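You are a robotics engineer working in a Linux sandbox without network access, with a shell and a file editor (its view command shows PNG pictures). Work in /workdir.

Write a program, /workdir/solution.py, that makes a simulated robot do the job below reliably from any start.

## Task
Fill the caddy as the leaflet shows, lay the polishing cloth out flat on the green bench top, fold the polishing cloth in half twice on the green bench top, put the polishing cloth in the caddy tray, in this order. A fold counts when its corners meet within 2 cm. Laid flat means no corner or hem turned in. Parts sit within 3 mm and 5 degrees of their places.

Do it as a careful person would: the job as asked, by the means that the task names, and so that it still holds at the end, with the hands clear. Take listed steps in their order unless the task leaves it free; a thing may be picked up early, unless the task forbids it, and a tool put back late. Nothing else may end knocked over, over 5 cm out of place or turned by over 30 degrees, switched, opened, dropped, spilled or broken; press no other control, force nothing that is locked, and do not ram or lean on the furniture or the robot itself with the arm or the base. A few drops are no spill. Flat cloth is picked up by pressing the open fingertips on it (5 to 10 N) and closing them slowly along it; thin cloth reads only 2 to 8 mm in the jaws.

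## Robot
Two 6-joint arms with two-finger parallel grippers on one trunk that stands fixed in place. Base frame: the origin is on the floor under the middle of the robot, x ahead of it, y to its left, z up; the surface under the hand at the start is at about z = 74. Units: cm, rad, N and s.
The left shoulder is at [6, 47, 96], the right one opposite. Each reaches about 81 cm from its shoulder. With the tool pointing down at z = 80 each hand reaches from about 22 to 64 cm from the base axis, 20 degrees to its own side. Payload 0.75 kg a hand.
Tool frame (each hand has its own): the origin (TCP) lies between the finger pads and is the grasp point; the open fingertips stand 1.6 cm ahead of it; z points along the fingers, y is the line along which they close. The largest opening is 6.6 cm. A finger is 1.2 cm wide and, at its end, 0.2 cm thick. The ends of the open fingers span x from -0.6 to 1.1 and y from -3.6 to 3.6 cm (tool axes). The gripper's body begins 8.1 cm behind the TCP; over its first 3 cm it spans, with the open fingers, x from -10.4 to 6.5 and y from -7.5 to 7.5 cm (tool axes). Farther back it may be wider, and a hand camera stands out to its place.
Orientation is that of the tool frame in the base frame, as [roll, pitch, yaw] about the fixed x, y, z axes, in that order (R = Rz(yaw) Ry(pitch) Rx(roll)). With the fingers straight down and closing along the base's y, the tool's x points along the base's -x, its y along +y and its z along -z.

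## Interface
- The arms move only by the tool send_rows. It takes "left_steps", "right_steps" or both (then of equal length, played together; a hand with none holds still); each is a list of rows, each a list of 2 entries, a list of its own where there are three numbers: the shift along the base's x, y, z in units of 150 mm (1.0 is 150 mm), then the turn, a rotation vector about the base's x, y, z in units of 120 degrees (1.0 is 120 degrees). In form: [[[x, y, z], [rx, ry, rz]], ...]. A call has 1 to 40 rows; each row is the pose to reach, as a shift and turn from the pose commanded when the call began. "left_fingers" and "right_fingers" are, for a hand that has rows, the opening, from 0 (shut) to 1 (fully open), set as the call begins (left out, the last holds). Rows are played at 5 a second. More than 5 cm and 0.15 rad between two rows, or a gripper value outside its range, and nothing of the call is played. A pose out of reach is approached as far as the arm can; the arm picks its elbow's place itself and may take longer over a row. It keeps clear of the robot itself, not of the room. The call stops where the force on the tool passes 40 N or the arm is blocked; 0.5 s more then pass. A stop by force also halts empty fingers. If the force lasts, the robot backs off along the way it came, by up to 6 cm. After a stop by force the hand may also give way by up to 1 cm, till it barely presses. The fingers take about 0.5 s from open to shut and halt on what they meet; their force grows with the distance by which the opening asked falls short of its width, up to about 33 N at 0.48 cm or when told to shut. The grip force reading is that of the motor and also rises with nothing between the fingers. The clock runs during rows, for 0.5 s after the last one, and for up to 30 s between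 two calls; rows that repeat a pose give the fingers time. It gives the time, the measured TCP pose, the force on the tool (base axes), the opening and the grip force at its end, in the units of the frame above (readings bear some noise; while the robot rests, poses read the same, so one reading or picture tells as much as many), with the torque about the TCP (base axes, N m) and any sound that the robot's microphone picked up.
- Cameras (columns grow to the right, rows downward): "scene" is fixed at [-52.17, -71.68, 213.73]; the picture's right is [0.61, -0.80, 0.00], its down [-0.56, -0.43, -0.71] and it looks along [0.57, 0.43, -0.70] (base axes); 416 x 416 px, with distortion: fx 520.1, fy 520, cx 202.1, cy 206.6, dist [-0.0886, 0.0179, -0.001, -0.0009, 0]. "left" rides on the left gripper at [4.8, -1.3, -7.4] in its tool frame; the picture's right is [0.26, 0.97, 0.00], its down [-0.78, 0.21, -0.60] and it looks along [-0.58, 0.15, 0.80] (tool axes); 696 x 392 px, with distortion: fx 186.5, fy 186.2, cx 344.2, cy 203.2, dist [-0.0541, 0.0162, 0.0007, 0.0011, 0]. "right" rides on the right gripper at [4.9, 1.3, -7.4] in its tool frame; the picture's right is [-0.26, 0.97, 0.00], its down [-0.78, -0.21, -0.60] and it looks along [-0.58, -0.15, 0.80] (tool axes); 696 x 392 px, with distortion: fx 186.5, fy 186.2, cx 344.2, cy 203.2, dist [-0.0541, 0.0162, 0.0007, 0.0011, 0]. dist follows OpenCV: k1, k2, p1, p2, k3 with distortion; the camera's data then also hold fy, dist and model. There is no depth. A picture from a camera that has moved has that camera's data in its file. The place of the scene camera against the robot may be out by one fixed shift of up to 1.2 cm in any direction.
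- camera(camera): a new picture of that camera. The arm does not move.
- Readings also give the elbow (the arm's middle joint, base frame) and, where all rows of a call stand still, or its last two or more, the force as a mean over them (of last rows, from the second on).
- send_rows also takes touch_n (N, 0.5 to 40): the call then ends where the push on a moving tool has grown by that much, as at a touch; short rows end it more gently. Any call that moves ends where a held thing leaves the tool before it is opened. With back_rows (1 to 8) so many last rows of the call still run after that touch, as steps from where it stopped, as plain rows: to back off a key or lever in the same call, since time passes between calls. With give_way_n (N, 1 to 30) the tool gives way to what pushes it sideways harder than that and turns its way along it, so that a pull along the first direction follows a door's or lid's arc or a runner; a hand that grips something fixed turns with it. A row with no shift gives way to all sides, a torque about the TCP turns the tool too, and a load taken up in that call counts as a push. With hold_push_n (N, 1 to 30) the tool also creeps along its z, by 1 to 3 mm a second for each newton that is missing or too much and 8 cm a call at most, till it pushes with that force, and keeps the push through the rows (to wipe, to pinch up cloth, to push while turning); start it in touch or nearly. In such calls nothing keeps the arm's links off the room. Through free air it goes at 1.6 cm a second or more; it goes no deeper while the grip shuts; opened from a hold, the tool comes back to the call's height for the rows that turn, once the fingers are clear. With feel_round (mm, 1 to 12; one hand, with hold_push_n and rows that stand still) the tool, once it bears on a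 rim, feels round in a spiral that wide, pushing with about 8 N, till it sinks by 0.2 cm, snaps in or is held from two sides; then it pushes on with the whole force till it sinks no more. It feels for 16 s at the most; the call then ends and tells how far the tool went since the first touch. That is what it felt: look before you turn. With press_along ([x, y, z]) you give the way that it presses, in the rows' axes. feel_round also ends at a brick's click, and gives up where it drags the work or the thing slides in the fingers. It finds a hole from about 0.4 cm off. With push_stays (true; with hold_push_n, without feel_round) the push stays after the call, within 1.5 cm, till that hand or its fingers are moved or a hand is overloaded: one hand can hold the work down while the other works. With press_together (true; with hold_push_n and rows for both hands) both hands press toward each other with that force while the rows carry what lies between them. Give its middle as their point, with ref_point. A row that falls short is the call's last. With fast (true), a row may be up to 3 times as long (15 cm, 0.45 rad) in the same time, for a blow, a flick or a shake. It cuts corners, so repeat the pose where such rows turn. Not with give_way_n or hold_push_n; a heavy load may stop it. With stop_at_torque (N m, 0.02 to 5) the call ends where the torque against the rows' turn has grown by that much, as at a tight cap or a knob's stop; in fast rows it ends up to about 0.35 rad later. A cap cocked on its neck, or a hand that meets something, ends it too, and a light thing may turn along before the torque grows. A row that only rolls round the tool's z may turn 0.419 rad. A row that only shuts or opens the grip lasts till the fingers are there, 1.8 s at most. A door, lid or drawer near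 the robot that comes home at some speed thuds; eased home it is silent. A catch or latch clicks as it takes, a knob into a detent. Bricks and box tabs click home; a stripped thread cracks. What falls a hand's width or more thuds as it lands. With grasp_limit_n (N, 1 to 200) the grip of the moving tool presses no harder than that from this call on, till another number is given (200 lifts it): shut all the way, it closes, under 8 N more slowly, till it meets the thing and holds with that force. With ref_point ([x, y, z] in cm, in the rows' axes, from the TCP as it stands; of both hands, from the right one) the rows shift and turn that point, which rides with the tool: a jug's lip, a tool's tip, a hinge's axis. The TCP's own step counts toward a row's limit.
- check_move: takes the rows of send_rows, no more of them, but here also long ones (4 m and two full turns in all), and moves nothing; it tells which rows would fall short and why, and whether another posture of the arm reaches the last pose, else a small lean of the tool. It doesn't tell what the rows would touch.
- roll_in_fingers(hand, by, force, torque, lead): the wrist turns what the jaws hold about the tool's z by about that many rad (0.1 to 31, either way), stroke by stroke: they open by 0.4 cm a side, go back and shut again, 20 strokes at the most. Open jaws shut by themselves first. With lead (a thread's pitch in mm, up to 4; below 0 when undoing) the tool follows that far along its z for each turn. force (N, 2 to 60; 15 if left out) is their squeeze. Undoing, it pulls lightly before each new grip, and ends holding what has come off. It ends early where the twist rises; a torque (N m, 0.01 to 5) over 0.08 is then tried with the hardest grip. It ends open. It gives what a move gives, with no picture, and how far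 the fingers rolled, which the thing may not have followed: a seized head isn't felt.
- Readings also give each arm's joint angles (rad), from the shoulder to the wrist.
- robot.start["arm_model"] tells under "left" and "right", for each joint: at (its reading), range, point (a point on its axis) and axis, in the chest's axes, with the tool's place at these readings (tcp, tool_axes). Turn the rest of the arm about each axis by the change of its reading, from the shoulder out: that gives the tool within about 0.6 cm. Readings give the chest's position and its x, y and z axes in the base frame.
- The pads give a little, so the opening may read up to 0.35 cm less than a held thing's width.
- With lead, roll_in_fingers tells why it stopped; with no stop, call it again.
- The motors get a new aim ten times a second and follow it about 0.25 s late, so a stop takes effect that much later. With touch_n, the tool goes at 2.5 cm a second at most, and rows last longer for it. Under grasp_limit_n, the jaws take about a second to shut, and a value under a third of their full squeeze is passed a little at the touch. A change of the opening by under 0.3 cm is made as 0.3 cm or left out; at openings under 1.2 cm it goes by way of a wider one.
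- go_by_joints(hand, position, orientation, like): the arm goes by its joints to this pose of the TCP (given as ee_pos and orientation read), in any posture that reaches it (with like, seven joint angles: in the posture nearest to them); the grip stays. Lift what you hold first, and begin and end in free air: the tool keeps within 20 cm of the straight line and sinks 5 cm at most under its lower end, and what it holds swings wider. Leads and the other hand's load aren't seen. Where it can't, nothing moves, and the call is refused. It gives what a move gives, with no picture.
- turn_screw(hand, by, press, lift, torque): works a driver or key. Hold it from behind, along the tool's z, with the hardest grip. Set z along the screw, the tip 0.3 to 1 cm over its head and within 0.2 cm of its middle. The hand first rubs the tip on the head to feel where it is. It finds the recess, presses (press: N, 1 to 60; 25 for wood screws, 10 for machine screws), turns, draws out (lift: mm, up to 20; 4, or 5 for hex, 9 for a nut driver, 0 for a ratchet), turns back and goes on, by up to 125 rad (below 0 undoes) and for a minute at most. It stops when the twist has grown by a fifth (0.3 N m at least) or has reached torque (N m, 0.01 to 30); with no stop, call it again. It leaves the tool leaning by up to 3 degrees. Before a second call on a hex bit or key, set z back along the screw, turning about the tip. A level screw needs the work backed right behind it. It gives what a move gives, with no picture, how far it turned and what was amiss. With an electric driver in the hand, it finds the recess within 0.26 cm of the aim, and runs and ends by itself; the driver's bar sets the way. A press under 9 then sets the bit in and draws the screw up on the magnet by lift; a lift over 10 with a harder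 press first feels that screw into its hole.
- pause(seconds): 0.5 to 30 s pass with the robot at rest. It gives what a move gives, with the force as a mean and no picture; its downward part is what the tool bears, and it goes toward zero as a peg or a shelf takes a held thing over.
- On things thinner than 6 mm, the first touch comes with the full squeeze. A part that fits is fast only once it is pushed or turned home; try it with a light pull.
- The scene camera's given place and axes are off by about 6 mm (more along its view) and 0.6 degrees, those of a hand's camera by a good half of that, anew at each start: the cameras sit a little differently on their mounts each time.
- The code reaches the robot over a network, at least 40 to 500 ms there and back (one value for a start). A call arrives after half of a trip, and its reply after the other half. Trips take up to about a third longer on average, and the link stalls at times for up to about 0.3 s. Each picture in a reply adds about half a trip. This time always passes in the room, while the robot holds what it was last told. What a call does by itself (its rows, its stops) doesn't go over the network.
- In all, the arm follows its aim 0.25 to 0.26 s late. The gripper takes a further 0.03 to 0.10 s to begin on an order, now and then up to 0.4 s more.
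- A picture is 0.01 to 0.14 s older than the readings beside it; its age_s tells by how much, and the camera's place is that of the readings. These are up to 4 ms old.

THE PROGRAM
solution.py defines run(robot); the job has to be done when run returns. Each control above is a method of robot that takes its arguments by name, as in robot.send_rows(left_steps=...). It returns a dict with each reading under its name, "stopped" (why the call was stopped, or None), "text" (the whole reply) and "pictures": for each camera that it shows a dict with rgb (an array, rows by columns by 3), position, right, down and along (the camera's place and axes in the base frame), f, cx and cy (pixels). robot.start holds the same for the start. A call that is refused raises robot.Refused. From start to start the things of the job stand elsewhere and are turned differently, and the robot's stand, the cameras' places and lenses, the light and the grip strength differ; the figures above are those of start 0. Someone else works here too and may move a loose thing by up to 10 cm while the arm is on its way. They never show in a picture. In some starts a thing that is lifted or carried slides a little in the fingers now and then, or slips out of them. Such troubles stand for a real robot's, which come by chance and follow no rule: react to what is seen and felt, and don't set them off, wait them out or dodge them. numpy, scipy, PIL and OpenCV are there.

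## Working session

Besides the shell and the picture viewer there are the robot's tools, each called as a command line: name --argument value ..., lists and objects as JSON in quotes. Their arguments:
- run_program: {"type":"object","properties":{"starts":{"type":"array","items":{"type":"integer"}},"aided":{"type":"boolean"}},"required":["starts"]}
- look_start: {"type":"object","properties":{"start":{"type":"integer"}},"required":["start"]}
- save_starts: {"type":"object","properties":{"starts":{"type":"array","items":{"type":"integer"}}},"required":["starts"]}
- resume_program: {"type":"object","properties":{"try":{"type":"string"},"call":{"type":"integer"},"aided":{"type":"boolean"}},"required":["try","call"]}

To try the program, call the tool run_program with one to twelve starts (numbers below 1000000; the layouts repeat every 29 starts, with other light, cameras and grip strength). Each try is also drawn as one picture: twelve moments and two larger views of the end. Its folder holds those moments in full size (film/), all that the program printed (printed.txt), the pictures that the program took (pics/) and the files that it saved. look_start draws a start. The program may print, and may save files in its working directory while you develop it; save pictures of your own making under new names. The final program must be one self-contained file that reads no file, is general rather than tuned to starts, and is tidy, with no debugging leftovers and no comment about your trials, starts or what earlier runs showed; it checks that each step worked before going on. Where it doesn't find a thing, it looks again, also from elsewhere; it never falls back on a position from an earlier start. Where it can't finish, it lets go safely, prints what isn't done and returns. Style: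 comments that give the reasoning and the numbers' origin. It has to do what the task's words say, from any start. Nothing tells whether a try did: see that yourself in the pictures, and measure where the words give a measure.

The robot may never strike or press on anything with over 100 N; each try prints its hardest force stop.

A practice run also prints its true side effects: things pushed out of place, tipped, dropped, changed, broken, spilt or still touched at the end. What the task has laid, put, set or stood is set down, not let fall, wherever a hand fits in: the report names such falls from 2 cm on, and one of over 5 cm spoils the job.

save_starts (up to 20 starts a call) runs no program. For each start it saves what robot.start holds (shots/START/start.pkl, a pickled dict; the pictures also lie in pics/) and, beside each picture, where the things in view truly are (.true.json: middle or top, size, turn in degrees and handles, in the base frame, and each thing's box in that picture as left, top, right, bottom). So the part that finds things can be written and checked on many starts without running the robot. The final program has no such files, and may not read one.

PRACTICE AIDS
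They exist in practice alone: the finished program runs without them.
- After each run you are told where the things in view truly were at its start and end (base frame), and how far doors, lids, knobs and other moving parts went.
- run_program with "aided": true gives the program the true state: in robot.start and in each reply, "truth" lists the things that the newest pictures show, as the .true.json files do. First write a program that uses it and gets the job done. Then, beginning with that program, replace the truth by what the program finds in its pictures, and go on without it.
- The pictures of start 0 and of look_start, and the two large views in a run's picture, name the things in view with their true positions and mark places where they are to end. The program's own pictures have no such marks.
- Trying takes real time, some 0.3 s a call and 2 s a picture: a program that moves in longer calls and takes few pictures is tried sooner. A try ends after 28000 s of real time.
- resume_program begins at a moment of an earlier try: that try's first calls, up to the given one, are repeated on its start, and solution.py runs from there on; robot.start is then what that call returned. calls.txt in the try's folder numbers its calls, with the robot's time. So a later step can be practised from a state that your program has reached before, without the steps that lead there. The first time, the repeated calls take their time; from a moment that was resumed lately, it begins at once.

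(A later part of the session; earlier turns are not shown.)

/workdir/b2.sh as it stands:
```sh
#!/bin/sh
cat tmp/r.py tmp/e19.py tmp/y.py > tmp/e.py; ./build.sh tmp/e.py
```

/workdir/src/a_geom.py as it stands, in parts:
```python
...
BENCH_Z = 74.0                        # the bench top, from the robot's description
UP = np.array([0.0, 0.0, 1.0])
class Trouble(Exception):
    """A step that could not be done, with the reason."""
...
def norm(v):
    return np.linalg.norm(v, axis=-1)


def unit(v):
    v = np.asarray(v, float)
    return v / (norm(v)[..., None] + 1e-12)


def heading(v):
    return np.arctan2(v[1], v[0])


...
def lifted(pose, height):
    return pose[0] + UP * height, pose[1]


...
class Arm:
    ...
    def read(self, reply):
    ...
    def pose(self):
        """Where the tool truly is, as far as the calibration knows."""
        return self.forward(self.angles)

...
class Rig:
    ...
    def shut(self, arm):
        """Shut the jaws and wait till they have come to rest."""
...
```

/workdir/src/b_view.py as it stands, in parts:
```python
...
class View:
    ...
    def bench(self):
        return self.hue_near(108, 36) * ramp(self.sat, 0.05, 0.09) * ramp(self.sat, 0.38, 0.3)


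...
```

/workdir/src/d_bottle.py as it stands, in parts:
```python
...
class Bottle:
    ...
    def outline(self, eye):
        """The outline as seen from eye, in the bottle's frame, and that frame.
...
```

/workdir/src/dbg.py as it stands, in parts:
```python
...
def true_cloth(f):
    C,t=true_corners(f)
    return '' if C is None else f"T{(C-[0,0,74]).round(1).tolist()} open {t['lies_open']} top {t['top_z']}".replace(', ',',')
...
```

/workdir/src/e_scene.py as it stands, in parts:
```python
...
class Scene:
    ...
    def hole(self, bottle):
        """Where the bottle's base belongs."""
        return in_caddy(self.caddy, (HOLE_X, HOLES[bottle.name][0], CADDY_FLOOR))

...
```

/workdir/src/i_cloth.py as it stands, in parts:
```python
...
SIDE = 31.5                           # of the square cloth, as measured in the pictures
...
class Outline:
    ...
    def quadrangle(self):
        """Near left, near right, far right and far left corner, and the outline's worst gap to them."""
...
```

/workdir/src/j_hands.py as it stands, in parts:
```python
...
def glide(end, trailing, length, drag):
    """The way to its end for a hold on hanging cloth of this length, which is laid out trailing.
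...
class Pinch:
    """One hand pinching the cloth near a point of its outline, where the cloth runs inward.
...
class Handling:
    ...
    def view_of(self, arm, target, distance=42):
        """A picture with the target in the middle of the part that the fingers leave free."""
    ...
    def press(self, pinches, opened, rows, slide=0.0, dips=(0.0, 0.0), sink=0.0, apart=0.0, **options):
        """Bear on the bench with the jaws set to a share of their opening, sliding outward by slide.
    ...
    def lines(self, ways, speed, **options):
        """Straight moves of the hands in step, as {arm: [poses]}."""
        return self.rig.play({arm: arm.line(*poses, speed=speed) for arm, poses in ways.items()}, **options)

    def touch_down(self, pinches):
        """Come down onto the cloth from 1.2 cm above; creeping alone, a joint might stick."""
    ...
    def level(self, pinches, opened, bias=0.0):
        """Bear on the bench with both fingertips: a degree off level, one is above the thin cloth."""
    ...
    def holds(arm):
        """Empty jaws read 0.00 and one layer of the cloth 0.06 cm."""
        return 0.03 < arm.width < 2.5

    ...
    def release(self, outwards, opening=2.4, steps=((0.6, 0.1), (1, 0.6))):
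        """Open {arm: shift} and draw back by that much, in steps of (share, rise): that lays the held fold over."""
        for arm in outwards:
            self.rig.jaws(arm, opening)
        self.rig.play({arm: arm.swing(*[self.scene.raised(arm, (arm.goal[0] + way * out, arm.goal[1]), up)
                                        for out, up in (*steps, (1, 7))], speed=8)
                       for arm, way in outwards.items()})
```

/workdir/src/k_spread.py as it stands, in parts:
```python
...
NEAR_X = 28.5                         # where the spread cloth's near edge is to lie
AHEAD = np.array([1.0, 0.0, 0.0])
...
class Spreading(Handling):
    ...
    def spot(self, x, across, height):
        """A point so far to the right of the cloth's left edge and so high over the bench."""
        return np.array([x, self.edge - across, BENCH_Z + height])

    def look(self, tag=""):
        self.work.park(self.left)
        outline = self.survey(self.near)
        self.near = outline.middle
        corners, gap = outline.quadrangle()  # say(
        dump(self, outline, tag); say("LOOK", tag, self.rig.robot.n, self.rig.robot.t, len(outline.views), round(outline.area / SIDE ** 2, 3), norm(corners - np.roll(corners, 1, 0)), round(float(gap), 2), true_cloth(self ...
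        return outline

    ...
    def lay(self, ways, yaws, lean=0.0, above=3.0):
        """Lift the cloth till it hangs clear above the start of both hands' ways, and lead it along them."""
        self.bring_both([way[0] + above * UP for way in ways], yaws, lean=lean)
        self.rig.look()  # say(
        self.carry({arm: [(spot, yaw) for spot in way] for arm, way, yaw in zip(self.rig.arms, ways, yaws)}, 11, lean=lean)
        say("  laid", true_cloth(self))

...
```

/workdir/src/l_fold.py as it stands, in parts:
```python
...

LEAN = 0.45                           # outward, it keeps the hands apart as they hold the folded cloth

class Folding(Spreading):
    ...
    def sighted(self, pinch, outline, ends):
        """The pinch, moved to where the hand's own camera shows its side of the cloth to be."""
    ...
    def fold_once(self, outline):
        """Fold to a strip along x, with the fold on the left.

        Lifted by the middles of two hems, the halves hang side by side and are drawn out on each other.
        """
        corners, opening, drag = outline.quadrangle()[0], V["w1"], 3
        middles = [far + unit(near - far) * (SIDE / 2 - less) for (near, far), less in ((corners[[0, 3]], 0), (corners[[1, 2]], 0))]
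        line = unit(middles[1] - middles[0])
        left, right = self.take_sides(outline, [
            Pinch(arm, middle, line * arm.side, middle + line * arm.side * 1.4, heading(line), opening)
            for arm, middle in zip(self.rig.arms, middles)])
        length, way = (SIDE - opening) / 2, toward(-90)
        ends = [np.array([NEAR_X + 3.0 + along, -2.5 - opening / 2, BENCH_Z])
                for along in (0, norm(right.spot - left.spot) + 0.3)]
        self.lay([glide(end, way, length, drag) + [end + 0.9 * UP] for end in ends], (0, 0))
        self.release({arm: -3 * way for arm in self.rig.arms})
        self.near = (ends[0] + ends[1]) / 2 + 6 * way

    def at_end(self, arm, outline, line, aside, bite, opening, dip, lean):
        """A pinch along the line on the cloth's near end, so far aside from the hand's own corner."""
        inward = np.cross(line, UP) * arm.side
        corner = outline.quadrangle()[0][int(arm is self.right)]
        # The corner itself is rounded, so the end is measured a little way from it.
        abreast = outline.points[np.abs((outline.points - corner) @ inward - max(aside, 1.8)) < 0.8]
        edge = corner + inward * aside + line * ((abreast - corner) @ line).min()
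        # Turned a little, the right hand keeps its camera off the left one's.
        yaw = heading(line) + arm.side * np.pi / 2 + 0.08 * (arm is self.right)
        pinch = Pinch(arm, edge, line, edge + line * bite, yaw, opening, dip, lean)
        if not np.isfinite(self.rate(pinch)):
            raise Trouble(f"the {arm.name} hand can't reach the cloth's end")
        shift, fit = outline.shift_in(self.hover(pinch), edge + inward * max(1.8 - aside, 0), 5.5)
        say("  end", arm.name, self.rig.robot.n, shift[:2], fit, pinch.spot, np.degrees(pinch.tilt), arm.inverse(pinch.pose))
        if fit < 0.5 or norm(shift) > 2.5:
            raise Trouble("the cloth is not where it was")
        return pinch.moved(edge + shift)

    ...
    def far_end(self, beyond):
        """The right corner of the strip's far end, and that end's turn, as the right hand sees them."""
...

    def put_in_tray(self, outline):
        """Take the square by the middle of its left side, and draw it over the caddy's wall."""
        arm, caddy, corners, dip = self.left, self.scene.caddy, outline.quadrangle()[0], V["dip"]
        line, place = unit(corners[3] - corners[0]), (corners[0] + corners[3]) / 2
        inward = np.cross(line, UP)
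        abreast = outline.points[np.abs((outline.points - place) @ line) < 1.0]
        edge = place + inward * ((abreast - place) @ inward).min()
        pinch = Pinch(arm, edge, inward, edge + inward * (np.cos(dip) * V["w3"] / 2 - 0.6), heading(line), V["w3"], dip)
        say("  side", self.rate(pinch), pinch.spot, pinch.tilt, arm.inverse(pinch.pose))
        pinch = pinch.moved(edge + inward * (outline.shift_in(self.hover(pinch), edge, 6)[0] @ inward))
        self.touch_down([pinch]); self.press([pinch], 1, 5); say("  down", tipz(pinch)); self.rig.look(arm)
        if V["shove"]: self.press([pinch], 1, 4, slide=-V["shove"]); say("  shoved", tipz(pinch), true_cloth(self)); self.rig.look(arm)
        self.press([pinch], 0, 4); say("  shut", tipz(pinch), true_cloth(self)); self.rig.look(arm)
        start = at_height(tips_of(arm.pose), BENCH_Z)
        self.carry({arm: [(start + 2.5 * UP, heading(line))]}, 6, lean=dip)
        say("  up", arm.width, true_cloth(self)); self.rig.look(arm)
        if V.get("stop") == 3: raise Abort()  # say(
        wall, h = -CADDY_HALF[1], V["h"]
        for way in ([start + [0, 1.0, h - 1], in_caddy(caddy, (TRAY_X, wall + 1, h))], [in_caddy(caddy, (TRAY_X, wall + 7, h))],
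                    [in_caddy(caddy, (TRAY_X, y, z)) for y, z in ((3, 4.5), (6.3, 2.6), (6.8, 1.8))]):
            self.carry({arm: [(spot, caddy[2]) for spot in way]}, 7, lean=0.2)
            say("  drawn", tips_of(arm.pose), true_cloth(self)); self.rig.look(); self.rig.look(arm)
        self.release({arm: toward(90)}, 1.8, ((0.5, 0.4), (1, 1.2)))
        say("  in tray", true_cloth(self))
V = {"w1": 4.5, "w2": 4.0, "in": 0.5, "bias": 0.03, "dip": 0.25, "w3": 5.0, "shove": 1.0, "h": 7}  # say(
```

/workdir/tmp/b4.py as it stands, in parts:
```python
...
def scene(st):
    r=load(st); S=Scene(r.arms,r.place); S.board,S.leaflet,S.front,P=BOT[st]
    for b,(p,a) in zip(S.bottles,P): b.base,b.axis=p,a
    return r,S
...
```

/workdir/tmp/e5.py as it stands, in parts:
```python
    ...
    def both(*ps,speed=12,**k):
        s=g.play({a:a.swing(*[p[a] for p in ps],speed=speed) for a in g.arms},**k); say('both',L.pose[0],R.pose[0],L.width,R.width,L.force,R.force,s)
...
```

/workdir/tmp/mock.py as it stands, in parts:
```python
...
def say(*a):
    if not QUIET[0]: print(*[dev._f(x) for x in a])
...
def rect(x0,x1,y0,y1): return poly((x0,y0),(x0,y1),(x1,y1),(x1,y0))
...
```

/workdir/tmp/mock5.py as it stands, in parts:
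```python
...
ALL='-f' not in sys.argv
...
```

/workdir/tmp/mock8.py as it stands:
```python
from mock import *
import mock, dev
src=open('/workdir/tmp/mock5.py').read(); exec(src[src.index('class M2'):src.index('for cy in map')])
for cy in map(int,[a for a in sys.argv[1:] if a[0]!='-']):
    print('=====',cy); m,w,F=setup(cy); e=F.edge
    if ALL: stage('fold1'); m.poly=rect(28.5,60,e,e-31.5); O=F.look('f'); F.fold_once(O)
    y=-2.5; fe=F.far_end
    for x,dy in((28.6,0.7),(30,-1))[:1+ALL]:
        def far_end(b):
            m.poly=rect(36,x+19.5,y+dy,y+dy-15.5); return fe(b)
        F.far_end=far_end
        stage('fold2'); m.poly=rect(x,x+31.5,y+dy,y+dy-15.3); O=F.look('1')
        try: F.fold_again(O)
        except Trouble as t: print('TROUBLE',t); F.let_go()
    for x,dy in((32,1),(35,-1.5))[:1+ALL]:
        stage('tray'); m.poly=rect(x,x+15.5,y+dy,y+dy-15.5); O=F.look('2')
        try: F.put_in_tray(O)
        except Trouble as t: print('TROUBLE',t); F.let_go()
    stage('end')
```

```bash
cd /workdir; cat src/k_spread.py
```

```text
# ---------------------------------------------------------------- spreading the cloth

NEAR_X = 28.5                         # where the spread cloth's near edge is to lie
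AHEAD = np.array([1.0, 0.0, 0.0])
HANG = np.array([37.0, 0.0, 130.0])   # from here the cloth hangs within both hands' reach


def toward(degrees):
    return flat(np.radians(degrees))


class Spreading(Handling):
    """Lays the cloth out flat.

    Whatever hangs lowest is a corner, and under that hangs the opposite one. Stretched between
    the two, the cloth is laid down as a doubled triangle, whose top layer ends in a third corner.
    From two neighbouring corners it hangs open. Corners that trail as it is laid come to lie
    flat, so it is laid away from the robot first, and then back by those.
    """

    def __init__(self, work):
        super().__init__(work)
        # The cloth's left edge: clear of the caddy, and where both hands reach it.
        self.edge = min(self.scene.caddy[1] - 15, 3.0)
        self.near = np.array([48, self.scene.caddy[1] - 53, BENCH_Z])
        # The near hem is laid a little stretched, or it keeps a wrinkle.
        self.endings = [(self.spot(NEAR_X, -0.3, 0.1), toward(-45)), (self.spot(NEAR_X, SIDE + 0.3, 0.1), toward(45))]

    def spot(self, x, across, height):
        """A point so far to the right of the cloth's left edge and so high over the bench."""
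        return np.array([x, self.edge - across, BENCH_Z + height])

    def look(self, tag=""):
        self.work.park(self.left)
        outline = self.survey(self.near)
        self.near = outline.middle
        corners, gap = outline.quadrangle()  # say(
        dump(self, outline, tag); say("LOOK", tag, self.rig.robot.n, self.rig.robot.t, len(outline.views), round(outline.area / SIDE ** 2, 3), norm(corners - np.roll(corners, 1, 0)), round(float(gap), 2), true_cloth(self))
        return outline

    def hang_up(self, outline):
        """The right hand pinches the cloth near a tip of its outline, and lifts it."""
        cells = (outline.middle + grid(*[np.arange(-24, 24.1, 0.75)] * 2, 0.0)).reshape(-1, 3)
        tips = np.array([tip for _, tip, _, _ in outline.corners()] or [outline.middle])
        costs = 3 * np.maximum(2.8 - outline.depth(cells), 0) + norm(cells[:, None] - tips).min(1)
        costs += np.maximum(norm((cells - self.right.shoulder)[:, :2]) - 56, 0) - 0.5 * norm(cells - outline.middle)
        costs += 3 * np.maximum(6 - self.scene.caddy_distance(cells), 0) + 3 * np.maximum(self.scene.front + 4 - cells[:, 0], 0)
        spot = cells[costs.argmin()]
        inward = unit(outline.middle - spot + 0.01 * AHEAD)
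        lines = [(spot, flat(heading(inward) + turn), abs(turn)) for turn in (0, 0.5, -0.5, 1, -1)]
        pinch, = self.best_of(self.choices(self.right, spot, inward, lines, 5.0))
        self.work.go(self.right, self.scene.raised(self.right, pinch.pose, 12), opening=pinch.opening)
        say("  heap", true_tip(self, spot))
        if not self.pinch_up(pinch):
            raise Trouble("the cloth couldn't be pinched up")
        self.carry({self.right: [(at_height(0.8 * spot + 0.2 * HANG, 108), pinch.yaw),
                                 (HANG, self.right.bearing(HANG) + np.pi / 2)]}, 18)

    def go_round(self, arm, turn):
        """Move the level, open hand on an arc round the hanging cloth, to point at it from there."""
        now = wrap(heading(arm.pose[1][:, 2]) - arm.bearing(HANG))
        turns = np.linspace(now, turn, 2 + int(abs(turn - now) / 0.2))[1:]
        self.rig.move(arm, *[aimed(at_height(HANG, 94), 18, arm.bearing(HANG) + t, 90) for t in turns], speed=25, hold=2)

    def look_round(self, arm, holder):
        """The cloth hanging from the other hand, seen from straight on and from both sides."""
        self.work.go(arm, aimed(at_height(HANG, 94), 18, arm.bearing(HANG), 90), opening=MAX_OPENING)
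        views = [self.rig.look(arm)]
        for side in (-1, 1):
            self.go_round(arm, side * arm.side * np.pi / 4)
            views.append(self.rig.look(arm))
        hanging = Hanging(views, tips_of(holder.pose))
        say("HANG", arm.name, self.rig.robot.n, self.rig.robot.t, hanging.length, hanging.tip, true_cloth(self))
        if hanging.tip[2] < 102.5 or holder.pose[0][2] < HANG[2] - 5:
            return hanging
        # Seen from far below, a tip can't be told from what hangs in front of it.
        self.carry({holder: [(HANG - 12 * UP, yaw_of(holder.pose[1]))]})
        return self.look_round(arm, holder)

    def take_tip(self, arm, hanging, height):
        """Shut the level jaws so high above the hanging cloth's tip, and tell whether they hold it."""
        tail, point = hanging.section(height + 1.4, 5), hanging.section(height, 3).mean(0)
        yaw = min(arm.bearing(HANG) + np.radians([45, -45]), key=lambda a: np.ptp(tail @ flat(a + np.pi / 2)))
        self.go_round(arm, yaw - arm.bearing(HANG))
        # Low down the wrist has to clear the robot's platform, higher up its straight posture.
        before, pose = (aimed(point, short, yaw, 75 + 1.2 * (point[2] - 88)) for short in (9, 0))
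        self.rig.move(arm, before)
        self.rig.move(arm, pose, speed=10, hold=2)
        self.rig.shut(arm)
        say("  grip", arm.name, self.rig.robot.n, np.degrees(yaw).round(), arm.pose[0], arm.pose[0] - pose[0], arm.width, true_near(self, arm))
        if self.holds(arm):
            self.rig.move(arm, (pose[0], rot_z(arm.bearing(pose[0]) - yaw) @ pose[1]))
            return True
        self.rig.move(arm, before, opening=MAX_OPENING)
        self.go_round(arm, 0)
        return False

    def pass_on(self, arm, other, length):
        """The hand that holds the tip lifts it, as the other one lets go."""
        # The old hold goes round and down to its own side first, so that the cloth doesn't fall far.
        spots = np.linspace(tips_of(arm.pose), at_height(HANG, 110), 4)[1:]
        aparts = min(0.88 * length, 27) * unit([[0, other.side, up] for up in (0.7, 0.1, -0.4)])
        self.carry({arm: [(spot, arm.bearing(spot)) for spot in spots],
                    other: [(spot, other.bearing(spot)) for spot in spots + aparts]}, 18, lean=0.6)
        self.rig.jaws(other, MAX_OPENING)
        self.rig.swing(other, (other.pose[0] - 12 * flat(other.bearing(HANG)) + 3 * UP, other.pose[1]))
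        # From jaws that lie one above the other, the cloth hangs straightest.
        self.carry({arm: [(HANG, arm.bearing(HANG) - arm.side * np.pi / 2)]}, 12, hold=3)

    def take_diagonal(self):
        """Pass the cloth from hand to hand till they hold opposite corners; return how far apart."""
        free, holder, misses = self.left, self.right, 0
        for enough in (35, 35, 34, 33, 32, 32):
            hanging = self.look_round(free, holder)
            if not self.take_tip(free, hanging, 2.5 if misses else 1.6):
                # Turned another way, it shows another outline.
                misses += 1
                yaw = holder.bearing(HANG) - holder.side * (0.5 if misses % 2 else 2.3)
                self.carry({holder: [(tips_of(holder.pose), yaw)]}, hold=5)
            elif hanging.length > enough:     # from a corner it hangs 44 cm, less the grip and its curling
                return min(hanging.length + (-0.4 if misses else 0.5), 38.5)
            else:
                self.pass_on(free, holder, hanging.length)
                free, holder, misses = holder, free, 0
        raise Trouble("two opposite corners were not found")

    def bring_both(self, ends, yaws, rises=(0.25, 0.55, 0.85, 1), shares=(0, 0.15, 0.55, 1), lean=0.0):
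        """Bring both hands to their ends, upward first, with the cloth between them kept as taut."""
        starts, ends = np.array([tips_of(arm.pose) for arm in self.rig.arms]), np.array(ends)
        lines = np.array([starts[1] - starts[0], ends[1] - ends[0]])
        ways = {}
        for arm, start, end, yaw, side in zip(self.rig.arms, starts, ends, yaws, (-1, 1)):
            first = wrap(yaw_of(arm.pose[1]) - arm.bearing(start)) + arm.bearing(start)
            last = wrap(yaw - arm.bearing(end)) + arm.bearing(end)
            ways[arm] = []
            for share, rise in zip(shares, rises):
                middle = starts.mean(0) + (ends - starts).mean(0) * [share, share, rise]
                half = unit([1 - share, share] @ unit(lines)) * ([1 - share, share] @ norm(lines)) / 2
                ways[arm].append((middle + side * half, first + (last - first) * share))
        self.carry(ways, 16, hold=4, lean=lean)
        say("  hang", self.rig.robot.t, np.degrees(yaws).round(), norm(lines[1]), true_cloth(self))

    def lay(self, ways, yaws, lean=0.0, above=3.0):
        """Lift the cloth till it hangs clear above the start of both hands' ways, and lead it along them."""
        self.bring_both([way[0] + above * UP for way in ways], yaws, lean=lean)
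        self.rig.look()  # say(
        self.carry({arm: [(spot, yaw) for spot in way] for arm, way, yaw in zip(self.rig.arms, ways, yaws)}, 11, lean=lean)
        say("  laid", true_cloth(self))

    def lay_triangle(self, span):
        """Stretch the diagonal and lay the two halves on each other; the left hand keeps hold."""
        yaws, steps = (-np.pi / 2, np.pi / 2), (0.25, 0.5, 0.75, 1)
        self.bring_both([self.spot(44, 1.5 + across, 35) for across in (0, span)], yaws, steps, steps)
        ways = [glide(self.spot(30, 1.5 + across, 0), AHEAD, 24, 3) for across in (0, span)]
        self.carry({arm: [(spot, yaw) for spot in (way[0] + 4 * UP, *way)]
                    for arm, way, yaw in zip(self.rig.arms, ways, yaws)}, 12, lean=0.35)
        self.release({self.right: 3 * toward(-90)})
        return self.spot(50, 1.5 + span / 2, 0)

    def take_apex(self, near):
        """The right hand pinches the triangle's top layer, which may end 7 cm short of the lower one."""
        pinch = None
        for depth in (0, 9, 6.5):
            if pinch:
                self.undo(pinch)
            outline = Outline([self.view_of(self.right, near - 3 * AHEAD, 30)], self.scene)
            outline.views = [self.rig.last_view]; dump(self, outline, "apex"); say("APEX", depth, self.rig.robot.n, self.rig.robot.t, true_cloth(self))
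            points = outline.points[np.abs(outline.points[:, 1] - near[1]) < 13]
            if outline.area < 150 or not len(points):
                raise Trouble("the cloth's free corners were not seen")
            tip = points[points[:, 0].argmax()]
            if depth:
                spot = tip - AHEAD * np.clip(tip[0] - 36.5, 6.5, depth)
                spots = [(spot, flat(turn), abs(abs(turn) - 0.8)) for turn in np.arange(-1.2, 1.3, 0.4)]
                choices = self.choices(self.right, tip, -AHEAD, spots)
            else:
                choices = self.at_corner(self.right, outline, tip, -AHEAD)
            pinch = self.take(self.best_of(choices, beside=self.left.pose)[0], outline, 9.0)
            if self.right.width < 0.29:       # a pleat of one layer reads up to 0.27 cm
                break
        return pinch

    def lay_away(self, lengths, acrosses, yaws):
        """Draw the cloth out away from the robot, from so far below each hand and right of its edge.

        Its lower end is let down in front of the bench, whose edge then combs the corners out.
        The hands stay above the bottles till the near hem is well on the bench, and sink short of them.
        """
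        front = self.scene.front
        ways = [[self.spot(x, 1 + across, max(length - less, 10))
                 for x, less in ((front - 3.3, 1), (front - 3.3, 9), (33, 14), (44, 17), (56.5, 17.5))]
                + [self.spot(52.5, 1 + across, 5.5)] for length, across in zip(lengths, acrosses)]
        self.lay(ways, yaws, 0.25)
        self.release({arm: 0 * AHEAD for arm in self.rig.arms}, 3.0)
        self.near = self.spot(43, SIDE / 2, 0)

    def near_corners(self, outline):
        """The outline's near left and near right tip, each as doubt, tip and inward direction."""
        corners, found = outline.corners(), []
        for way in (toward(135), toward(-135)):
            point = outline.points[(outline.points @ way).argmax()]
            close = [corner[:3] for corner in corners if norm(corner[1] - point) < 3]
            found.append(close[0] if close else (9.0, point, -way))
        say("  near", [(doubt, true_tip(self, tip), round(np.degrees(heading(inward)))) for doubt, tip, inward in found], norm(found[0][1] - found[1][1]))
        return found

    def take_both(self, outline, pinches):
        """Make two pinches, one after the other, since each draws the cloth along a little."""
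        return [self.take(pinch, outline) for pinch in pinches]

    def turn_round(self, outline, corners):
        """Lay the cloth away from the robot by its near tips, so that the far ones come near."""
        pinches = self.best_of(*(self.at_corner(arm, outline, tip, inward, 1.8)
                                 for arm, (_, tip, inward) in zip(self.rig.arms, corners)))
        # Where the holds lie on the cloth, going by its near hem and the better of its corners.
        point, hem = outline.longest_edge(-AHEAD)
        lengths = [SIDE - (pinch.hold - point) @ np.cross(UP, hem) for pinch in pinches]
        left = corners[0][1] if corners[0][0] < corners[1][0] else corners[1][1] - SIDE * hem
        acrosses = np.array([(pinch.spot - left) @ hem for pinch in pinches])
        say("  turn", np.degrees(heading(hem)), lengths, acrosses)
        pinches = self.take_both(outline, pinches)
        self.lay_away(np.clip(lengths, 17, 29), acrosses - acrosses[0] + np.clip(acrosses[0], 2, 7), [pinch.yaw for pinch in pinches])

    def lay_flat(self, outline, corners):
        """Let the cloth hang from its near hem and draw it out toward the robot."""
        choices, hem = [], unit(corners[1][1] - corners[0][1])
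        square = np.cross(UP, hem)
        for arm, (_, tip, _), ending in zip(self.rig.arms, corners, self.endings):
            # Square to the hem and 2.5 cm from the corner, a pleat can be drawn out again.
            edge = outline.points[norm(outline.points - tip - hem * arm.side * 2.5).argmin()]
            choices.append(self.choices(arm, tip, unit(hem * arm.side + square),
                                        [(edge + square * (PINCH / 2 + 1), square, 0)], ending=ending))
        pinches = self.take_both(outline, self.best_of(*choices))
        laid = [pinch.moved(*ending) for pinch, ending in zip(pinches, self.endings)]
        self.lay([glide(p.hold, AHEAD, NEAR_X + SIDE - p.hold[0], 4.5) for p in laid], [p.yaw for p in laid])
        self.undo(*laid)
        self.near = self.spot(NEAR_X + 14, SIDE / 2, 0)

    def open_out(self, outline):
        """Get from any heap to the cloth lying open."""
        self.hang_up(outline)
        pinch = self.take_apex(self.lay_triangle(self.take_diagonal()))
        span = max(norm(tips_of(self.left.pose) - tips_of(self.right.pose)), 22)
        self.lay_away([SIDE - 2, SIDE - 0.7 * norm(pinch.hold - pinch.tip)], [2, 1.5 + span], (-np.pi / 2, pinch.yaw))

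    @staticmethod
    def lies_flat(outline):
        corners, gap = outline.quadrangle()
        return gap < 1.1 and np.abs(norm(corners - np.roll(corners, 1, 0)) - SIDE).max() < 1.3

    def spread(self, outline):
        """Work on the cloth till it lies flat, and return its outline."""
        troubles = 0
        for _ in range(14):
            if self.lies_flat(outline):
                return outline
            if self.rig.robot.t > LIMIT[0]: raise Abort("late")  # say(
            corners = self.near_corners(outline)
            apart = norm(corners[0][1] - corners[1][1])
            try:
                if outline.area < 0.55 * SIDE ** 2 or not 18 < apart < SIDE + 2 or troubles > 1:
                    last = "open_out"  # say(
                    if self.rig.robot.t > LIMIT[0] - 130: raise Abort("late")  # say(
                    self.open_out(outline)
                elif not troubles and apart > SIDE - 1.5 and all(
                        doubt < 1.6 and tip[0] > self.scene.front + 1 for doubt, tip, _ in corners):
                    last = "lay_flat"  # say(
                    self.lay_flat(outline, corners)
                else:
                    last = "turn_round"  # say(
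                    self.turn_round(outline, corners)
                troubles = 0
            except Trouble as trouble:
                say("TROUBLE", last, trouble); last = "let_go"
                troubles += 1
                self.let_go()
            outline = self.look(last)
        raise Trouble("the cloth wouldn't lie flat")

    def let_go(self):
        """After a mishap: lower what is still held onto the bench, open the jaws and rise."""
        holders = [arm for arm in self.rig.arms if self.holds(arm)]
        # One hand is enough to lower the cloth, and two might pull against each other.
        for arm in sorted(self.rig.arms, key=lambda arm: arm in holders[-1:]):
            if arm in holders[-1:] and tips_of(arm.pose)[2] > BENCH_Z + 4:
                # It is lifted clear of the caddy and the bench's edge, and let down on free bench.
                self.near = self.spot(42, 16 - 3 * arm.side, 3)
                spots = [at_height(0.7 * tips_of(arm.pose) + 0.3 * HANG, 118), at_height(self.near, 118), self.near]
                try:
                    self.carry({arm: [(spot, arm.bearing(spot)) for spot in spots]}, 16)
                except Trouble:
                    pass
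            self.rig.jaws(arm, 4.0)
            if arm.pose[0][2] < ABOVE_ALL:
                self.rig.swing(arm, self.scene.raised(arm, arm.pose, ABOVE_ALL - arm.pose[0][2]), speed=12)
            self.work.park(arm)
LIMIT = [1e9]  # say(
```

```bash
cd /workdir; cat src/i_cloth.py; cat tmp/e18.py
```

```text
# ---------------------------------------------------------------- seeing the cloth

SIDE = 31.5                           # of the square cloth, as measured in the pictures
CELL = 0.2                            # of the maps of the bench


def yellow(view):
    """How much each pixel looks like the cloth; overexposed, it is paler and greener."""
    bright = ramp(view.val, 220, 250)
    return view.hue_near(45 + 4 * bright, 11 + 4 * bright) * ramp(view.sat + 0.15 * bright, 0.4, 0.6)


def crossing(a, u, b, v):
    """Where two level lines meet, each given as a point and a direction."""
    return a + u * np.cross(b - a, v)[2] / (np.cross(u, v)[2] + 1e-9)


class Outline:
    """The cloth's outline on the bench, from one or more views."""

    def __init__(self, views, scene, z=BENCH_Z + 0.1):
        xs, ys = np.arange(12, 90, CELL), scene.caddy[1] + np.arange(-90, 15, CELL)
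        cells = grid(xs, ys, z)
        cloth, seen = np.ones(cells.shape[:2], np.float32), np.zeros(cells.shape[:2], bool)
        for view in views:
            colour, free = cv2.split(sample(np.dstack([yellow(view), view.free]).astype(np.float32),
                                            view.project(cells, spread=3.0)))
            # What stands up from the bench hides some of it, but never the same part in all views.
            cloth = np.where(free > 0.99, np.minimum(cloth, colour), cloth)
            seen |= free > 0.99
        seen &= scene.caddy_distance(cells) > 0.3
        mask = cv2.morphologyEx(((cloth > 0.5) & seen).astype(np.uint8), cv2.MORPH_CLOSE, np.ones((3, 3)))
        contours = cv2.findContours(mask, cv2.RETR_EXTERNAL, cv2.CHAIN_APPROX_NONE)[0]
        contour = max(contours, key=cv2.contourArea, default=np.zeros((1, 1, 2), np.int32))
        mask = cv2.drawContours(0 * mask, [contour], 0, 1, -1)
        self.area, self.middle, self.origin = mask.sum() * CELL ** 2, cells[mask > 0].mean(0), cells[0, 0]
        inside, outside = (cv2.distanceTransform(m, cv2.DIST_L2, cv2.DIST_MASK_PRECISE) for m in (mask, 1 - mask))
        self.depths = (inside - outside + 0.5 - mask) * CELL
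        rows, columns = contour[:, 0, 1], contour[:, 0, 0]
        hidden = cv2.dilate((~seen).astype(np.uint8), np.ones((5, 5)))[rows, columns]
        # Points 0.25 cm apart, counterclockwise as seen from above.
        points = gaussian_filter1d(cells[rows, columns], 1.0, axis=0, mode="wrap")
        way = np.r_[0, np.cumsum(norm(np.diff(points, axis=0)))]
        steps = np.arange(0, way[-1] + 0.01, 0.25)
        self.points = np.array([np.interp(steps, way, column) for column in points.T]).T
        self.hidden = np.interp(steps, way, hidden) > 0

    def depth(self, points):
        """How far the points lie inside the outline; negative outside."""
        return sample(self.depths + 50, (points - self.origin)[..., 1::-1] / CELL) - 50

    def inward(self, i):
        return np.cross(UP, self.line(i - 8, i + 9)[1])

    def line(self, first, last):
        """A point and the direction of the line through a run of the outline, and its crookedness."""
        run = np.take(self.points, np.arange(first, last), axis=0, mode="wrap")
        _, spread, axes = np.linalg.svd(run - run.mean(0), full_matrices=False)
        return run.mean(0), axes[0] * np.sign(axes[0] @ (run[-1] - run[0])), spread[1] / np.sqrt(len(run))

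    def corners(self):
        """The outline's tips as (doubt, tip, inward direction, index), the likest to a corner first."""
        before, after = (unit(np.roll(self.points, k, 0) - self.points) for k in (10, -10))
        sharp = (before * after).sum(1) - 2 * (np.cross(after, before)[:, 2] < 0)
        found = []
        while sharp.max() > -0.7:
            i = sharp.argmax()
            sharp[np.arange(i - 10, i + 11) % len(sharp)] = -2
            if np.take(self.hidden, np.arange(i - 6, i + 7), mode="wrap").any():
                continue
            doubt = 0
            for length in (24, 12):   # a true corner has straight edges at a right angle
                (a, u, bend_a), (b, v, bend_b) = self.line(i - length, i - 1), self.line(i + 2, i + length + 1)
                doubt += abs(np.arcsin(np.clip(u @ v, -1, 1))) + 3 * (bend_a + bend_b)
            tip = crossing(a, u, b, v)
            found.append((doubt, tip if norm(tip - self.points[i]) < 1 else self.points[i], unit(v - u), i))
        return sorted(found, key=lambda corner: corner[0])

    def longest_edge(self, outward):
        """A point on the longest straight edge that faces about outward, and its counterclockwise direction."""
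        hull = cv2.convexHull(self.points[:, :2].astype(np.float32))
        ends = cv2.approxPolyDP(hull, 0.7, True)[:, 0]
        ends = np.c_[ends, self.points[:len(ends), 2]]
        edges = np.roll(ends, -1, 0) - ends
        i = (norm(edges) * np.maximum(np.cross(unit(edges), UP) @ outward - 0.6, 0) ** 0.25).argmax()
        return ends[i], unit(edges[i])

    def quadrangle(self):
        """Near left, near right, far right and far left corner, and the outline's worst gap to them."""
        box = cv2.boxPoints(cv2.minAreaRect(self.points[:, :2].astype(np.float32)))
        box = np.c_[box, self.points[:4, 2]]
        box = box[np.argsort([wrap(heading(p - box.mean(0)) - np.radians(270)) for p in box])]
        lines = []
        for a, b in zip(box, np.roll(box, -1, 0)):
            first, last = (norm(self.points - (a + (b - a) * share)).argmin() for share in (0.12, 0.88))
            lines.append(self.line(first, first + max((last - first) % len(self.points), 3))[:2])
        corners = np.array([crossing(*lines[i - 1], *lines[i]) for i in range(4)])
        return corners, np.abs(self.depth(np.linspace(corners, np.roll(corners, -1, 0), 40))).max()

    def shift_in(self, view, near, radius, guess=np.zeros(3)):
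        """How far a new view shows the outline round a point to have shifted, and how well it fits.

        Shifts within 4 cm of the guess are tried. The fit is 1 if all that is seen agrees.
        """
        steps = CELL * np.arange(-20 - int(radius / CELL), 21 + int(radius / CELL))
        cells = grid(near[0] + steps, near[1] + steps, self.origin[2])
        colour, free = cv2.split(sample(np.dstack([yellow(view), view.free]).astype(np.float32),
                                        view.project(cells + guess, spread=3.0)))
        depth, seen = self.depth(cells[20:-20, 20:-20]), np.float32(free > 0.99)
        pattern = np.float32(np.sign(depth) * (np.abs(depth) < 1.5) * (norm(cells[20:-20, 20:-20] - near) < radius))
        agree = cv2.matchTemplate((2 * colour - 1) * seen, pattern, cv2.TM_CCORR)
        fit = agree / np.maximum(cv2.matchTemplate(seen, np.abs(pattern), cv2.TM_CCORR), 0.4 * np.abs(pattern).sum() + 1)
        shifts = grid(CELL * np.arange(-20, 21), CELL * np.arange(-20, 21), 0.0)
        best = np.unravel_index((fit - 0.01 * norm(shifts)).argmax(), fit.shape)
        return guess + shifts[best], fit[best]


class Hanging:
    """The cloth hanging from a point, as views from several sides show it."""

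    def __init__(self, views, top):
        steps = np.arange(-14, 14.1, 0.4)
        self.heights = np.arange(BENCH_Z + 6, top[2] - 8, 0.4)
        self.cells = np.stack(np.meshgrid(top[0] + steps, top[1] + steps, self.heights, indexing="ij"), -1)
        self.gaps = 0                 # how far each cell lies outside the views' outlines, in sum
        for view in views:
            pixels = view.project(self.cells)
            labels = cv2.connectedComponents(np.uint8(yellow(view) * view.free > 0.5))[1]
            plumb = sample(np.float32(labels), pixels[25:46:2, 25:46:2].round())
            counts = np.bincount(plumb.astype(int).ravel(), minlength=2)[1:]
            if counts.max() < 200:
                raise Trouble("the hanging cloth was not seen")
            outside = ~np.isin(labels, 1 + np.flatnonzero(counts > 0.2 * counts.max()))
            distance = sample(cv2.distanceTransform(np.uint8(outside), cv2.DIST_L2, 5) - 500, pixels) + 500
            self.gaps = self.gaps + distance * norm((top - view.pose[0])[:2]) / view.focal[0]
        # The cloth sways between the views, so a cell need not lie inside all outlines.
        self.tip = self.cells.reshape(-1, 3)[(self.cells[..., 2] + 0.8 * self.gaps).argmin()]
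        self.length = top[2] - self.tip[2]

    def section(self, height, radius=np.inf):
        """The cells that the cloth may fill at this height over its tip, within a radius of it."""
        level = np.abs(self.heights - self.tip[2] - height).argmin()
        cells = self.cells[:, :, level]
        gaps = np.where(norm((cells - self.tip)[..., :2]) < radius, self.gaps[:, :, level], np.inf)
        return cells[gaps < gaps.min() + 0.2]
def seat(w):
    for b in w.scene.bottles: b.base,b.axis,b.seated=w.scene.hole(b),UP,True
def main(robot):
    w=quick(robot); seat(w); F=Folding(w); LIMIT[0]=500
    V.update(w1=(4.5,3.2)[START%2],drag=(3,5)[START//2%2],**[dict(dip=.28,steps=()),dict(dip=.28,steps=(3.2,1.8)),dict(dip=.18,steps=(3.5,2.5,1.5))][START%3]); say('V',V)
    try: O=F.spread(F.look('heap'))
    except Abort: return
    say('FLAT',robot.n,robot.t)
    for step,tag,lo,hi in((F.fold_once,'fold1',.42,.58),(F.fold_again,'fold2',.2,.33),(F.put_in_tray,'',0,0)):
        for k in range(2):
            area=O.area
            try: step(O); break
            except Trouble as t:
                say('TROUBLE',tag,t); F.let_go(); O=F.look('trouble')
                if k or abs(O.area/area-1)>.06 or robot.t>660: return
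        if tag:
            O=F.look(tag)
            if not lo<O.area/SIDE**2<hi: return
    w.park(w.right); F.view_of(F.left,[40,w.scene.caddy[1],74],26); say('END',robot.n,robot.t,true_cloth(F))
```

```bash
cd /workdir; cp src/l_fold.py old/l_fold_v9.py; python3 - <<'E'
s=open('src/l_fold.py').read()
a=s.index('    def at_end('); b=s.index('    def put_in_tray')
s=s[:a]+'''    def pinch_both_layers(self, pinches):
        """Pinch up two layers, and tell whether both hands hold cloth.

        Between wide, firmly pressed fingertips both layers buckle as one, till the hump is 3 cm
        wide. After that only the top one would follow, so the jaws shut on the hump off the bench.
        """
        self.touch_down(pinches)
        self.level(pinches, 1)
        for opening in V["steps"]:
            self.press(pinches, opening / pinches[0].opening, 3, hold_push_n=10)
            say("  step", [(p.arm.width, p.arm.force[2]) for p in pinches], true_cloth(self))
        self.lines({p.arm: [lifted(p.pose, V["rise"])] for p in pinches}, 4, hold=1)
        say("  risen", [p.arm.pose[0] - p.pose[0] for p in pinches], true_cloth(self)); self.rig.look(self.right); self.rig.look(self.left)
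        for pinch in pinches:
            self.rig.shut(pinch.arm)
        say("  shut", [p.arm.width for p in pinches], true_cloth(self))
        self.lines({p.arm: [lifted(p.pose, 4)] for p in pinches}, 6, hold=1)
        say("  up", [p.arm.width for p in pinches], self.rig.robot.t, true_cloth(self)); self.rig.look(self.right); self.rig.look(self.left)
        return all(self.holds(pinch.arm) for pinch in pinches)

    def fold_again(self, outline):
        """Lift the strip across its middle, and lay it as a square with that fold toward the robot."""
        corners, opening = outline.quadrangle()[0], V["w2"]
        middles = [corners[[0, 3]].mean(0), corners[[1, 2]].mean(0)]
        line = np.cross(unit(corners[2:].sum(0) - corners[:2].sum(0)), UP)
        # The hems may lie 1.5 cm apart, and the right fingertips are to be on both.
        pinches = [Pinch(arm, middle, line * arm.side, middle + line * arm.side * inset, heading(line * -arm.side) + turn, opening, lean=V["lean"])
                   for arm, middle, inset, turn in zip(self.rig.arms, middles, (1.2, 2.2), V["turns"])]
        pinches = [self.sighted(pinches[i], outline, corners[[i, 3 - i]]) for i in (1, 0)][::-1]
        if not self.pinch_both_layers(pinches):
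            raise Trouble("the strip couldn't be pinched up")
        span, length = norm(pinches[1].spot - pinches[0].spot), (SIDE - opening) / 2 + 1
        ends = [np.array([NEAR_X + 6.5, -3.5 - across, BENCH_Z]) for across in (0, span + 0.2)]
        yaws = [pinch.yaw - heading(line) - np.pi / 2 for pinch in pinches]
        self.lay([glide(end, AHEAD, length, 2) + [end + 1.1 * UP] for end in ends], yaws, LEAN, 2)
        self.rig.look(self.right); self.rig.look(self.left)  # say(
        self.release({arm: -3 * AHEAD for arm in self.rig.arms})
        self.near = (ends[0] + ends[1]) / 2 + 5 * AHEAD

'''+s[b:]
s=s[:s.index('V = {')]+'V = {"w1": 4.5, "w2": 6.5, "steps": (4.9, 3.3), "rise": 0.6, "lean": 0.3, "turns": (0, 0), "dip": 0.25, "w3": 5.0, "shove": 1.0, "h": 7}  # say(\n'
open('src/l_fold.py','w').write(s)
E
cat > tmp/y.py <<'E'
def seat(w):
    for b in w.scene.bottles: b.base,b.axis,b.seated=w.scene.hole(b),UP,True
def experiment(w,F):
    F.near=F.spot(45,13,0); O=F.look('fold1')
    F.fold_again(O); O=F.look('fold2'); F.put_in_tray(O); F.view_of(F.left,[40,19,74],26)
E
./b2.sh; cd tmp; python3 - <<'E'
s=open('mock8.py').read()
s=s.replace("; fe=F.far_end","").replace('''        def far_end(b):
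            m.poly=rect(36,x+19.5,y+dy,y+dy-15.5); return fe(b)
        F.far_end=far_end
''','')
open('mock8.py','w').write(s)
E
python3 mock8.py 19 | cut -c1-200; cat mock.py | head -80
```

```text
===== 19
-- fold1 4
-- fold2 51
  MOCK hands 1.5 [37.9   4.62 86.67]
  MOCK straight right 0.8 [ 34.53 -16.05  76.54] [0.83 0.45 2.17 0.   0.08 2.4 ]
  MOCK straight right 0.8 [ 34.53 -16.05  76.54] [0.83 0.45 2.17 0.   0.08 2.4 ]
  MOCK straight right 0.4 [ 31.54 -16.91  76.91] [ 0.88  0.39  2.27 -0.77  0.04 -0.04]
  MOCK gap right 0.4 [ 31.19 -17.11  76.98]
  MOCK straight right 0.3 [ 30.44 -17.51  77.11] [ 0.9   0.36  2.32 -1.13  0.03 -2.3 ]
  MOCK gap right -1.0 [ 30.78 -17.34  77.06]
  MOCK straight right 1.2 [ 31.9  -17.29  79.66] [ 0.9   0.3   2.29 -0.79  0.12 -0.7 ]
-- fold2 128
TROUBLE the left hand can't reach the cloth's side
-- tray 172
-- tray 206
-- end 241
import sys; sys.path.insert(0,'/workdir/tmp')
from dev import *
import warnings; warnings.simplefilter('ignore')
os.makedirs('/tmp/mock',exist_ok=True); os.chdir('/tmp/mock')
import dev
exec(open('/workdir/src/dbg.py').read(),dev.__dict__)
from dev import *
QUIET=[False]
def say(*a):
    if not QUIET[0]: print(*[dev._f(x) for x in a])
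dev.say=say
class Mock:
    Refused=RuntimeError
    def __init__(s):
        s.start=START0; s.arms={n:Arm(n,START0) for n in('left','right')}; s.t=0; s.poly=None; s.minq4=9; s.on=None; s.w={'left':6.6,'right':6.6}; s.scene=None; s.gap=99
    def reply(s):
        r=dict(stopped=None,text='',time_s=s.t,truth=[dict(name='care caddy',centre=[44.3,s.scene.caddy[1],75],yaw=-90),dict(name='polishing',own_corners=s.poly[:4].tolist(),lies_open=1,top_z=74)] if s.poly is not None else [])
        for n,a in s.arms.items():
            p,R=a.pose; r.update({n+'_ee_pos':p,n+'_orientation':Rotation.from_matrix(R).as_euler('xyz'),n+'_joint angles':np.insert(a.q,2,0),n+'_gripper_width':s.w[n],n+'_grip_force':20,n+'_force':[0,0,9]})
        return r
    def send_rows(s,**k):
        base={}; msgs={}
        for n,a in s.arms.items():
            if n+'_fingers' in k: s.w[n]=k[n+'_fingers']*6.6 or (.2 if a.pose[0][2]<79 or s.w[n]==.2 else 0)
            if n+'_steps' in k: base[n]=a.pose; rows=len(k[n+'_steps']); assert rows<=40
        def warn(key,v,*a):
            if key not in msgs or v<msgs[key][0]: msgs[key]=(round(v,1),*a)
        for i in range(rows):
            for n,(p,R) in base.items():
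                a=s.arms[n]; d,r=k[n+'_steps'][i]
                q=a.inverse((p+np.array(d)*15,rot_of(np.array(r)*D(120))@R),a.q)
                if q is None: warn('unreachable '+n,0,p+np.array(d)*15); continue
                if np.abs(q-a.q).max()>.45: warn('jump '+n,-np.abs(q-a.q).max(),a.q,q,a.pose[0])
                if (q<a.limits[:,0]+.03).any() or (q>a.limits[:,1]-.03).any(): warn('limit '+n,0,q)
                a.q=q
                if abs(q[4])<.15: warn('straight '+n,abs(q[4])*10,a.pose[0],q)
                if s.scene:
                    b=hand_balls(s.w[n]); g=s.scene.clearance([a.pose],b[b[:,2]<-3])[0]
                    if g<1: warn('gap '+n,g,a.pose[0])
            b=hand_balls(3); A=[x.pose[0]+b[:,:3]@x.pose[1].T for x in s.arms.values()]; g=(norm(A[0][:,None]-A[1])-b[:,3]-b[:,3:]).min()
            if g<2: warn('hands',g,a.pose[0])
        for key,v in msgs.items(): print('  MOCK',key,*v)
        s.t+=rows/5+.7; return s.reply()
    def camera(s,camera):
        pic=dict(START0['pictures'][camera])
        if camera!='scene':
            a=s.arms[camera]; a.width=s.w[camera]; v=View(pic,a); im=np.zeros((392,696,3),np.uint8); im[:]=(130,150,125)
            u=v.project(np.linspace(s.poly,np.roll(s.poly,-1,0),30).transpose(1,0,2).reshape(-1,3),spread=30); u=u[u[:,0]>-9e3]
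            if len(u): cv2.fillPoly(im,[(u*16).astype(np.int32)],(235,180,40),cv2.LINE_AA,4)
            pic['rgb']=im
        return dict(pictures={camera:pic})
def poly(*p): return np.c_[np.array(p,float),np.full(len(p),74.1)]
def rect(x0,x1,y0,y1): return poly((x0,y0),(x0,y1),(x1,y1),(x1,y0))
def setup(cy):
    m=Mock(); w=Workplace(Spy(m))
    for a in w.rig.arms: a.friction*=0
    w.scene=m.scene=Scene(w.rig.arms,np.array([44.3,cy,0])); w.scene.front=24.8; w.scene.leaflet=np.array([67,cy,0.])
    for b in w.scene.bottles: b.base,b.axis=w.scene.hole(b),UP
    w.park(w.right); return m,w,Folding(w)
def hooked(m,F,name,after):
    f=getattr(F,name)
    def g(*a,**k):
        r=f(*a,**k); after(*a); return r
    setattr(F,name,g)
if __name__=='__main__':
  for cy in map(int,sys.argv[1:]):
    print('=====',cy); m,w,F=setup(cy); e=F.edge
    def apex(ways):
        if list(ways)==[F.right] and m.w['left']==.2: m.poly=poly((34,e-25),(50,e-38),(57,e-30),(48,e-2))
    hooked(m,F,'release',apex)
    for P in (poly((47,cy-42),(40,cy-49),(38,cy-58),(50,cy-63),(56,cy-53),(53,cy-48)), poly((32,e-4),(37,e-19),(60,e-32),(64,e-29),(61,e-15),(46,e+.5)),poly((36,e-8),(41,e-23),(60,e-32),(65,e-29),(64,e-19),(50,e-3.5)),poly((28,e),(28,e-31),(59,e-31),(59,e-6),(52,e))):
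        m.poly=P; t=time.time(); O=F.look('x'); t1=time.time(); F.spread_more(O,0); print('cpu',t1-t,time.time()-t1)
    F.release=lambda *a:Handling.release(F,*a)
    m.poly=rect(27,58.5,e,e-31.5); O=F.look('f'); F.fold_once(O,O.quadrangle()[0])
    m.poly=rect(29.3,45,e,e-31.5); O=F.look('1'); C=O.quadrangle()[0]; F.fold_again(O,C,6); F.flip(O,C)
    for P in (rect(27.5,43.3,e,e-16),rect(29.3,45,e-2,e-18)):
        m.poly=P; O=F.look('2'); F.put_in_tray(O,O.quadrangle()[0]); print(m.t)
```

```bash
cd /workdir; python3 - <<'E'
s=open('src/l_fold.py').read()
s=s.replace("NEAR_X + 3.0 + along, -2.5 - opening / 2, BENCH_Z","NEAR_X + along, min(self.edge - 1, 0) - opening / 2, BENCH_Z")
s=s.replace("np.array([NEAR_X + 6.5, -3.5 - across, BENCH_Z])","np.array([NEAR_X + 9, min(self.edge - 2, -1) - across, BENCH_Z])")
s=s.replace("LEAN = 0.45 ","LEAN = 0.35 ")
open('src/l_fold.py','w').write(s)
s=open('tmp/mock8.py').read()
s=s.replace("y=-2.5","y=min(e-1,0)").replace("((28.6,0.7),(30,-1))[:1+ALL]","((26.5,0.7),(28,-1),(30,-3.5))").replace("((32,1),(35,-1.5))[:1+ALL]","((33,1),(36,-1.5))")
open('tmp/mock8.py','w').write(s)
E
./b2.sh; cd tmp; cat mock5.py | sed -n 1,30p; python3 mock8.py 14 19 -f | cut -c1-200
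```

```text
from mock import *
import mock, dev
class M2(Mock):
    hang=None
    def send_rows(s,**k):
        before=dict(s.w); r=Mock.send_rows(s,**k)
        for n,a in s.arms.items():
            if k.get(n+'_fingers')==0 and s.hang and norm((a.pose[0]-HANG)[:2])<9: s.w[n]=.17
            if k.get(n+'_fingers')==0 and before[n] in(.06,.17): s.w[n]=before[n]
        return s.reply()
    def camera(s,camera):
        if camera=='scene' or not s.hang or abs(s.arms[camera].pose[1][2,2])>.1: return Mock.camera(s,camera)
        pic=dict(START0['pictures'][camera]); a=s.arms[camera]; a.width=s.w[camera]; v=View(pic,a); im=np.zeros((392,696,3),np.uint8); im[:]=(130,150,125)
        L=s.hang[0]; P=tips_of(s.arms["left" if camera=="right" else "right"].pose)+np.array([[0,0,0],[1,1,-L],[6,2,13-L],[-5,-4,13-L],[0,3,13-L],[1,-2,13-L]]); u=v.project(np.linspace(P[:,None],P[None],8).reshape(-1,3),spread=30); u=u[u[:,0]>-9e3]
        cv2.fillConvexPoly(im,cv2.convexHull(u.astype(np.int32)),(135,100,10)); pic['rgb']=im
        return dict(pictures={camera:pic})
mock.Mock=M2; Mock=M2.__mro__[1]
QUIET[0]='-v' not in sys.argv
ALL='-f' not in sys.argv
def stage(n): print('--',n,round(m.t))
for cy in map(int,[a for a in sys.argv[1:] if a[0]!='-']):
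    print('=====',cy); m,w,F=setup(cy); e=F.edge
    def tri(*a): m.poly=poly((29,e-1),(29,e-41),(52,e-21))
    hooked(m,F,'lay_triangle',tri)
    def nxt(*a):
        if len(m.hang)>1: m.hang=m.hang[1:]
    hooked(m,F,'pass_on',nxt)
    for hang in([37],[28,41])[:3*ALL]:
        m.hang=hang; m.poly=poly((47,cy-42),(40,cy-49),(38,cy-58),(50,cy-63),(56,cy-53),(53,cy-48))
        stage('open_out'); t=time.time(); O=F.look('x'); F.open_out(O); print('cpu',time.time()-t)
===== 14
-- fold2 4
  MOCK hands 1.1 [ 43.62 -14.27  84.46]
-- fold2 54
  MOCK hands 1.3 [ 45.72 -15.49  85.98]
-- fold2 107
TROUBLE the left hand can't reach the cloth's side
-- tray 151
-- tray 184
-- end 219
===== 19
-- fold2 4
  MOCK hands 1.2 [ 45.05 -12.39  86.35]
-- fold2 53
  MOCK hands 1.2 [ 45.78 -13.53  85.97]
-- fold2 105
TROUBLE the left hand can't reach the cloth's side
-- tray 147
-- tray 181
-- end 215
```

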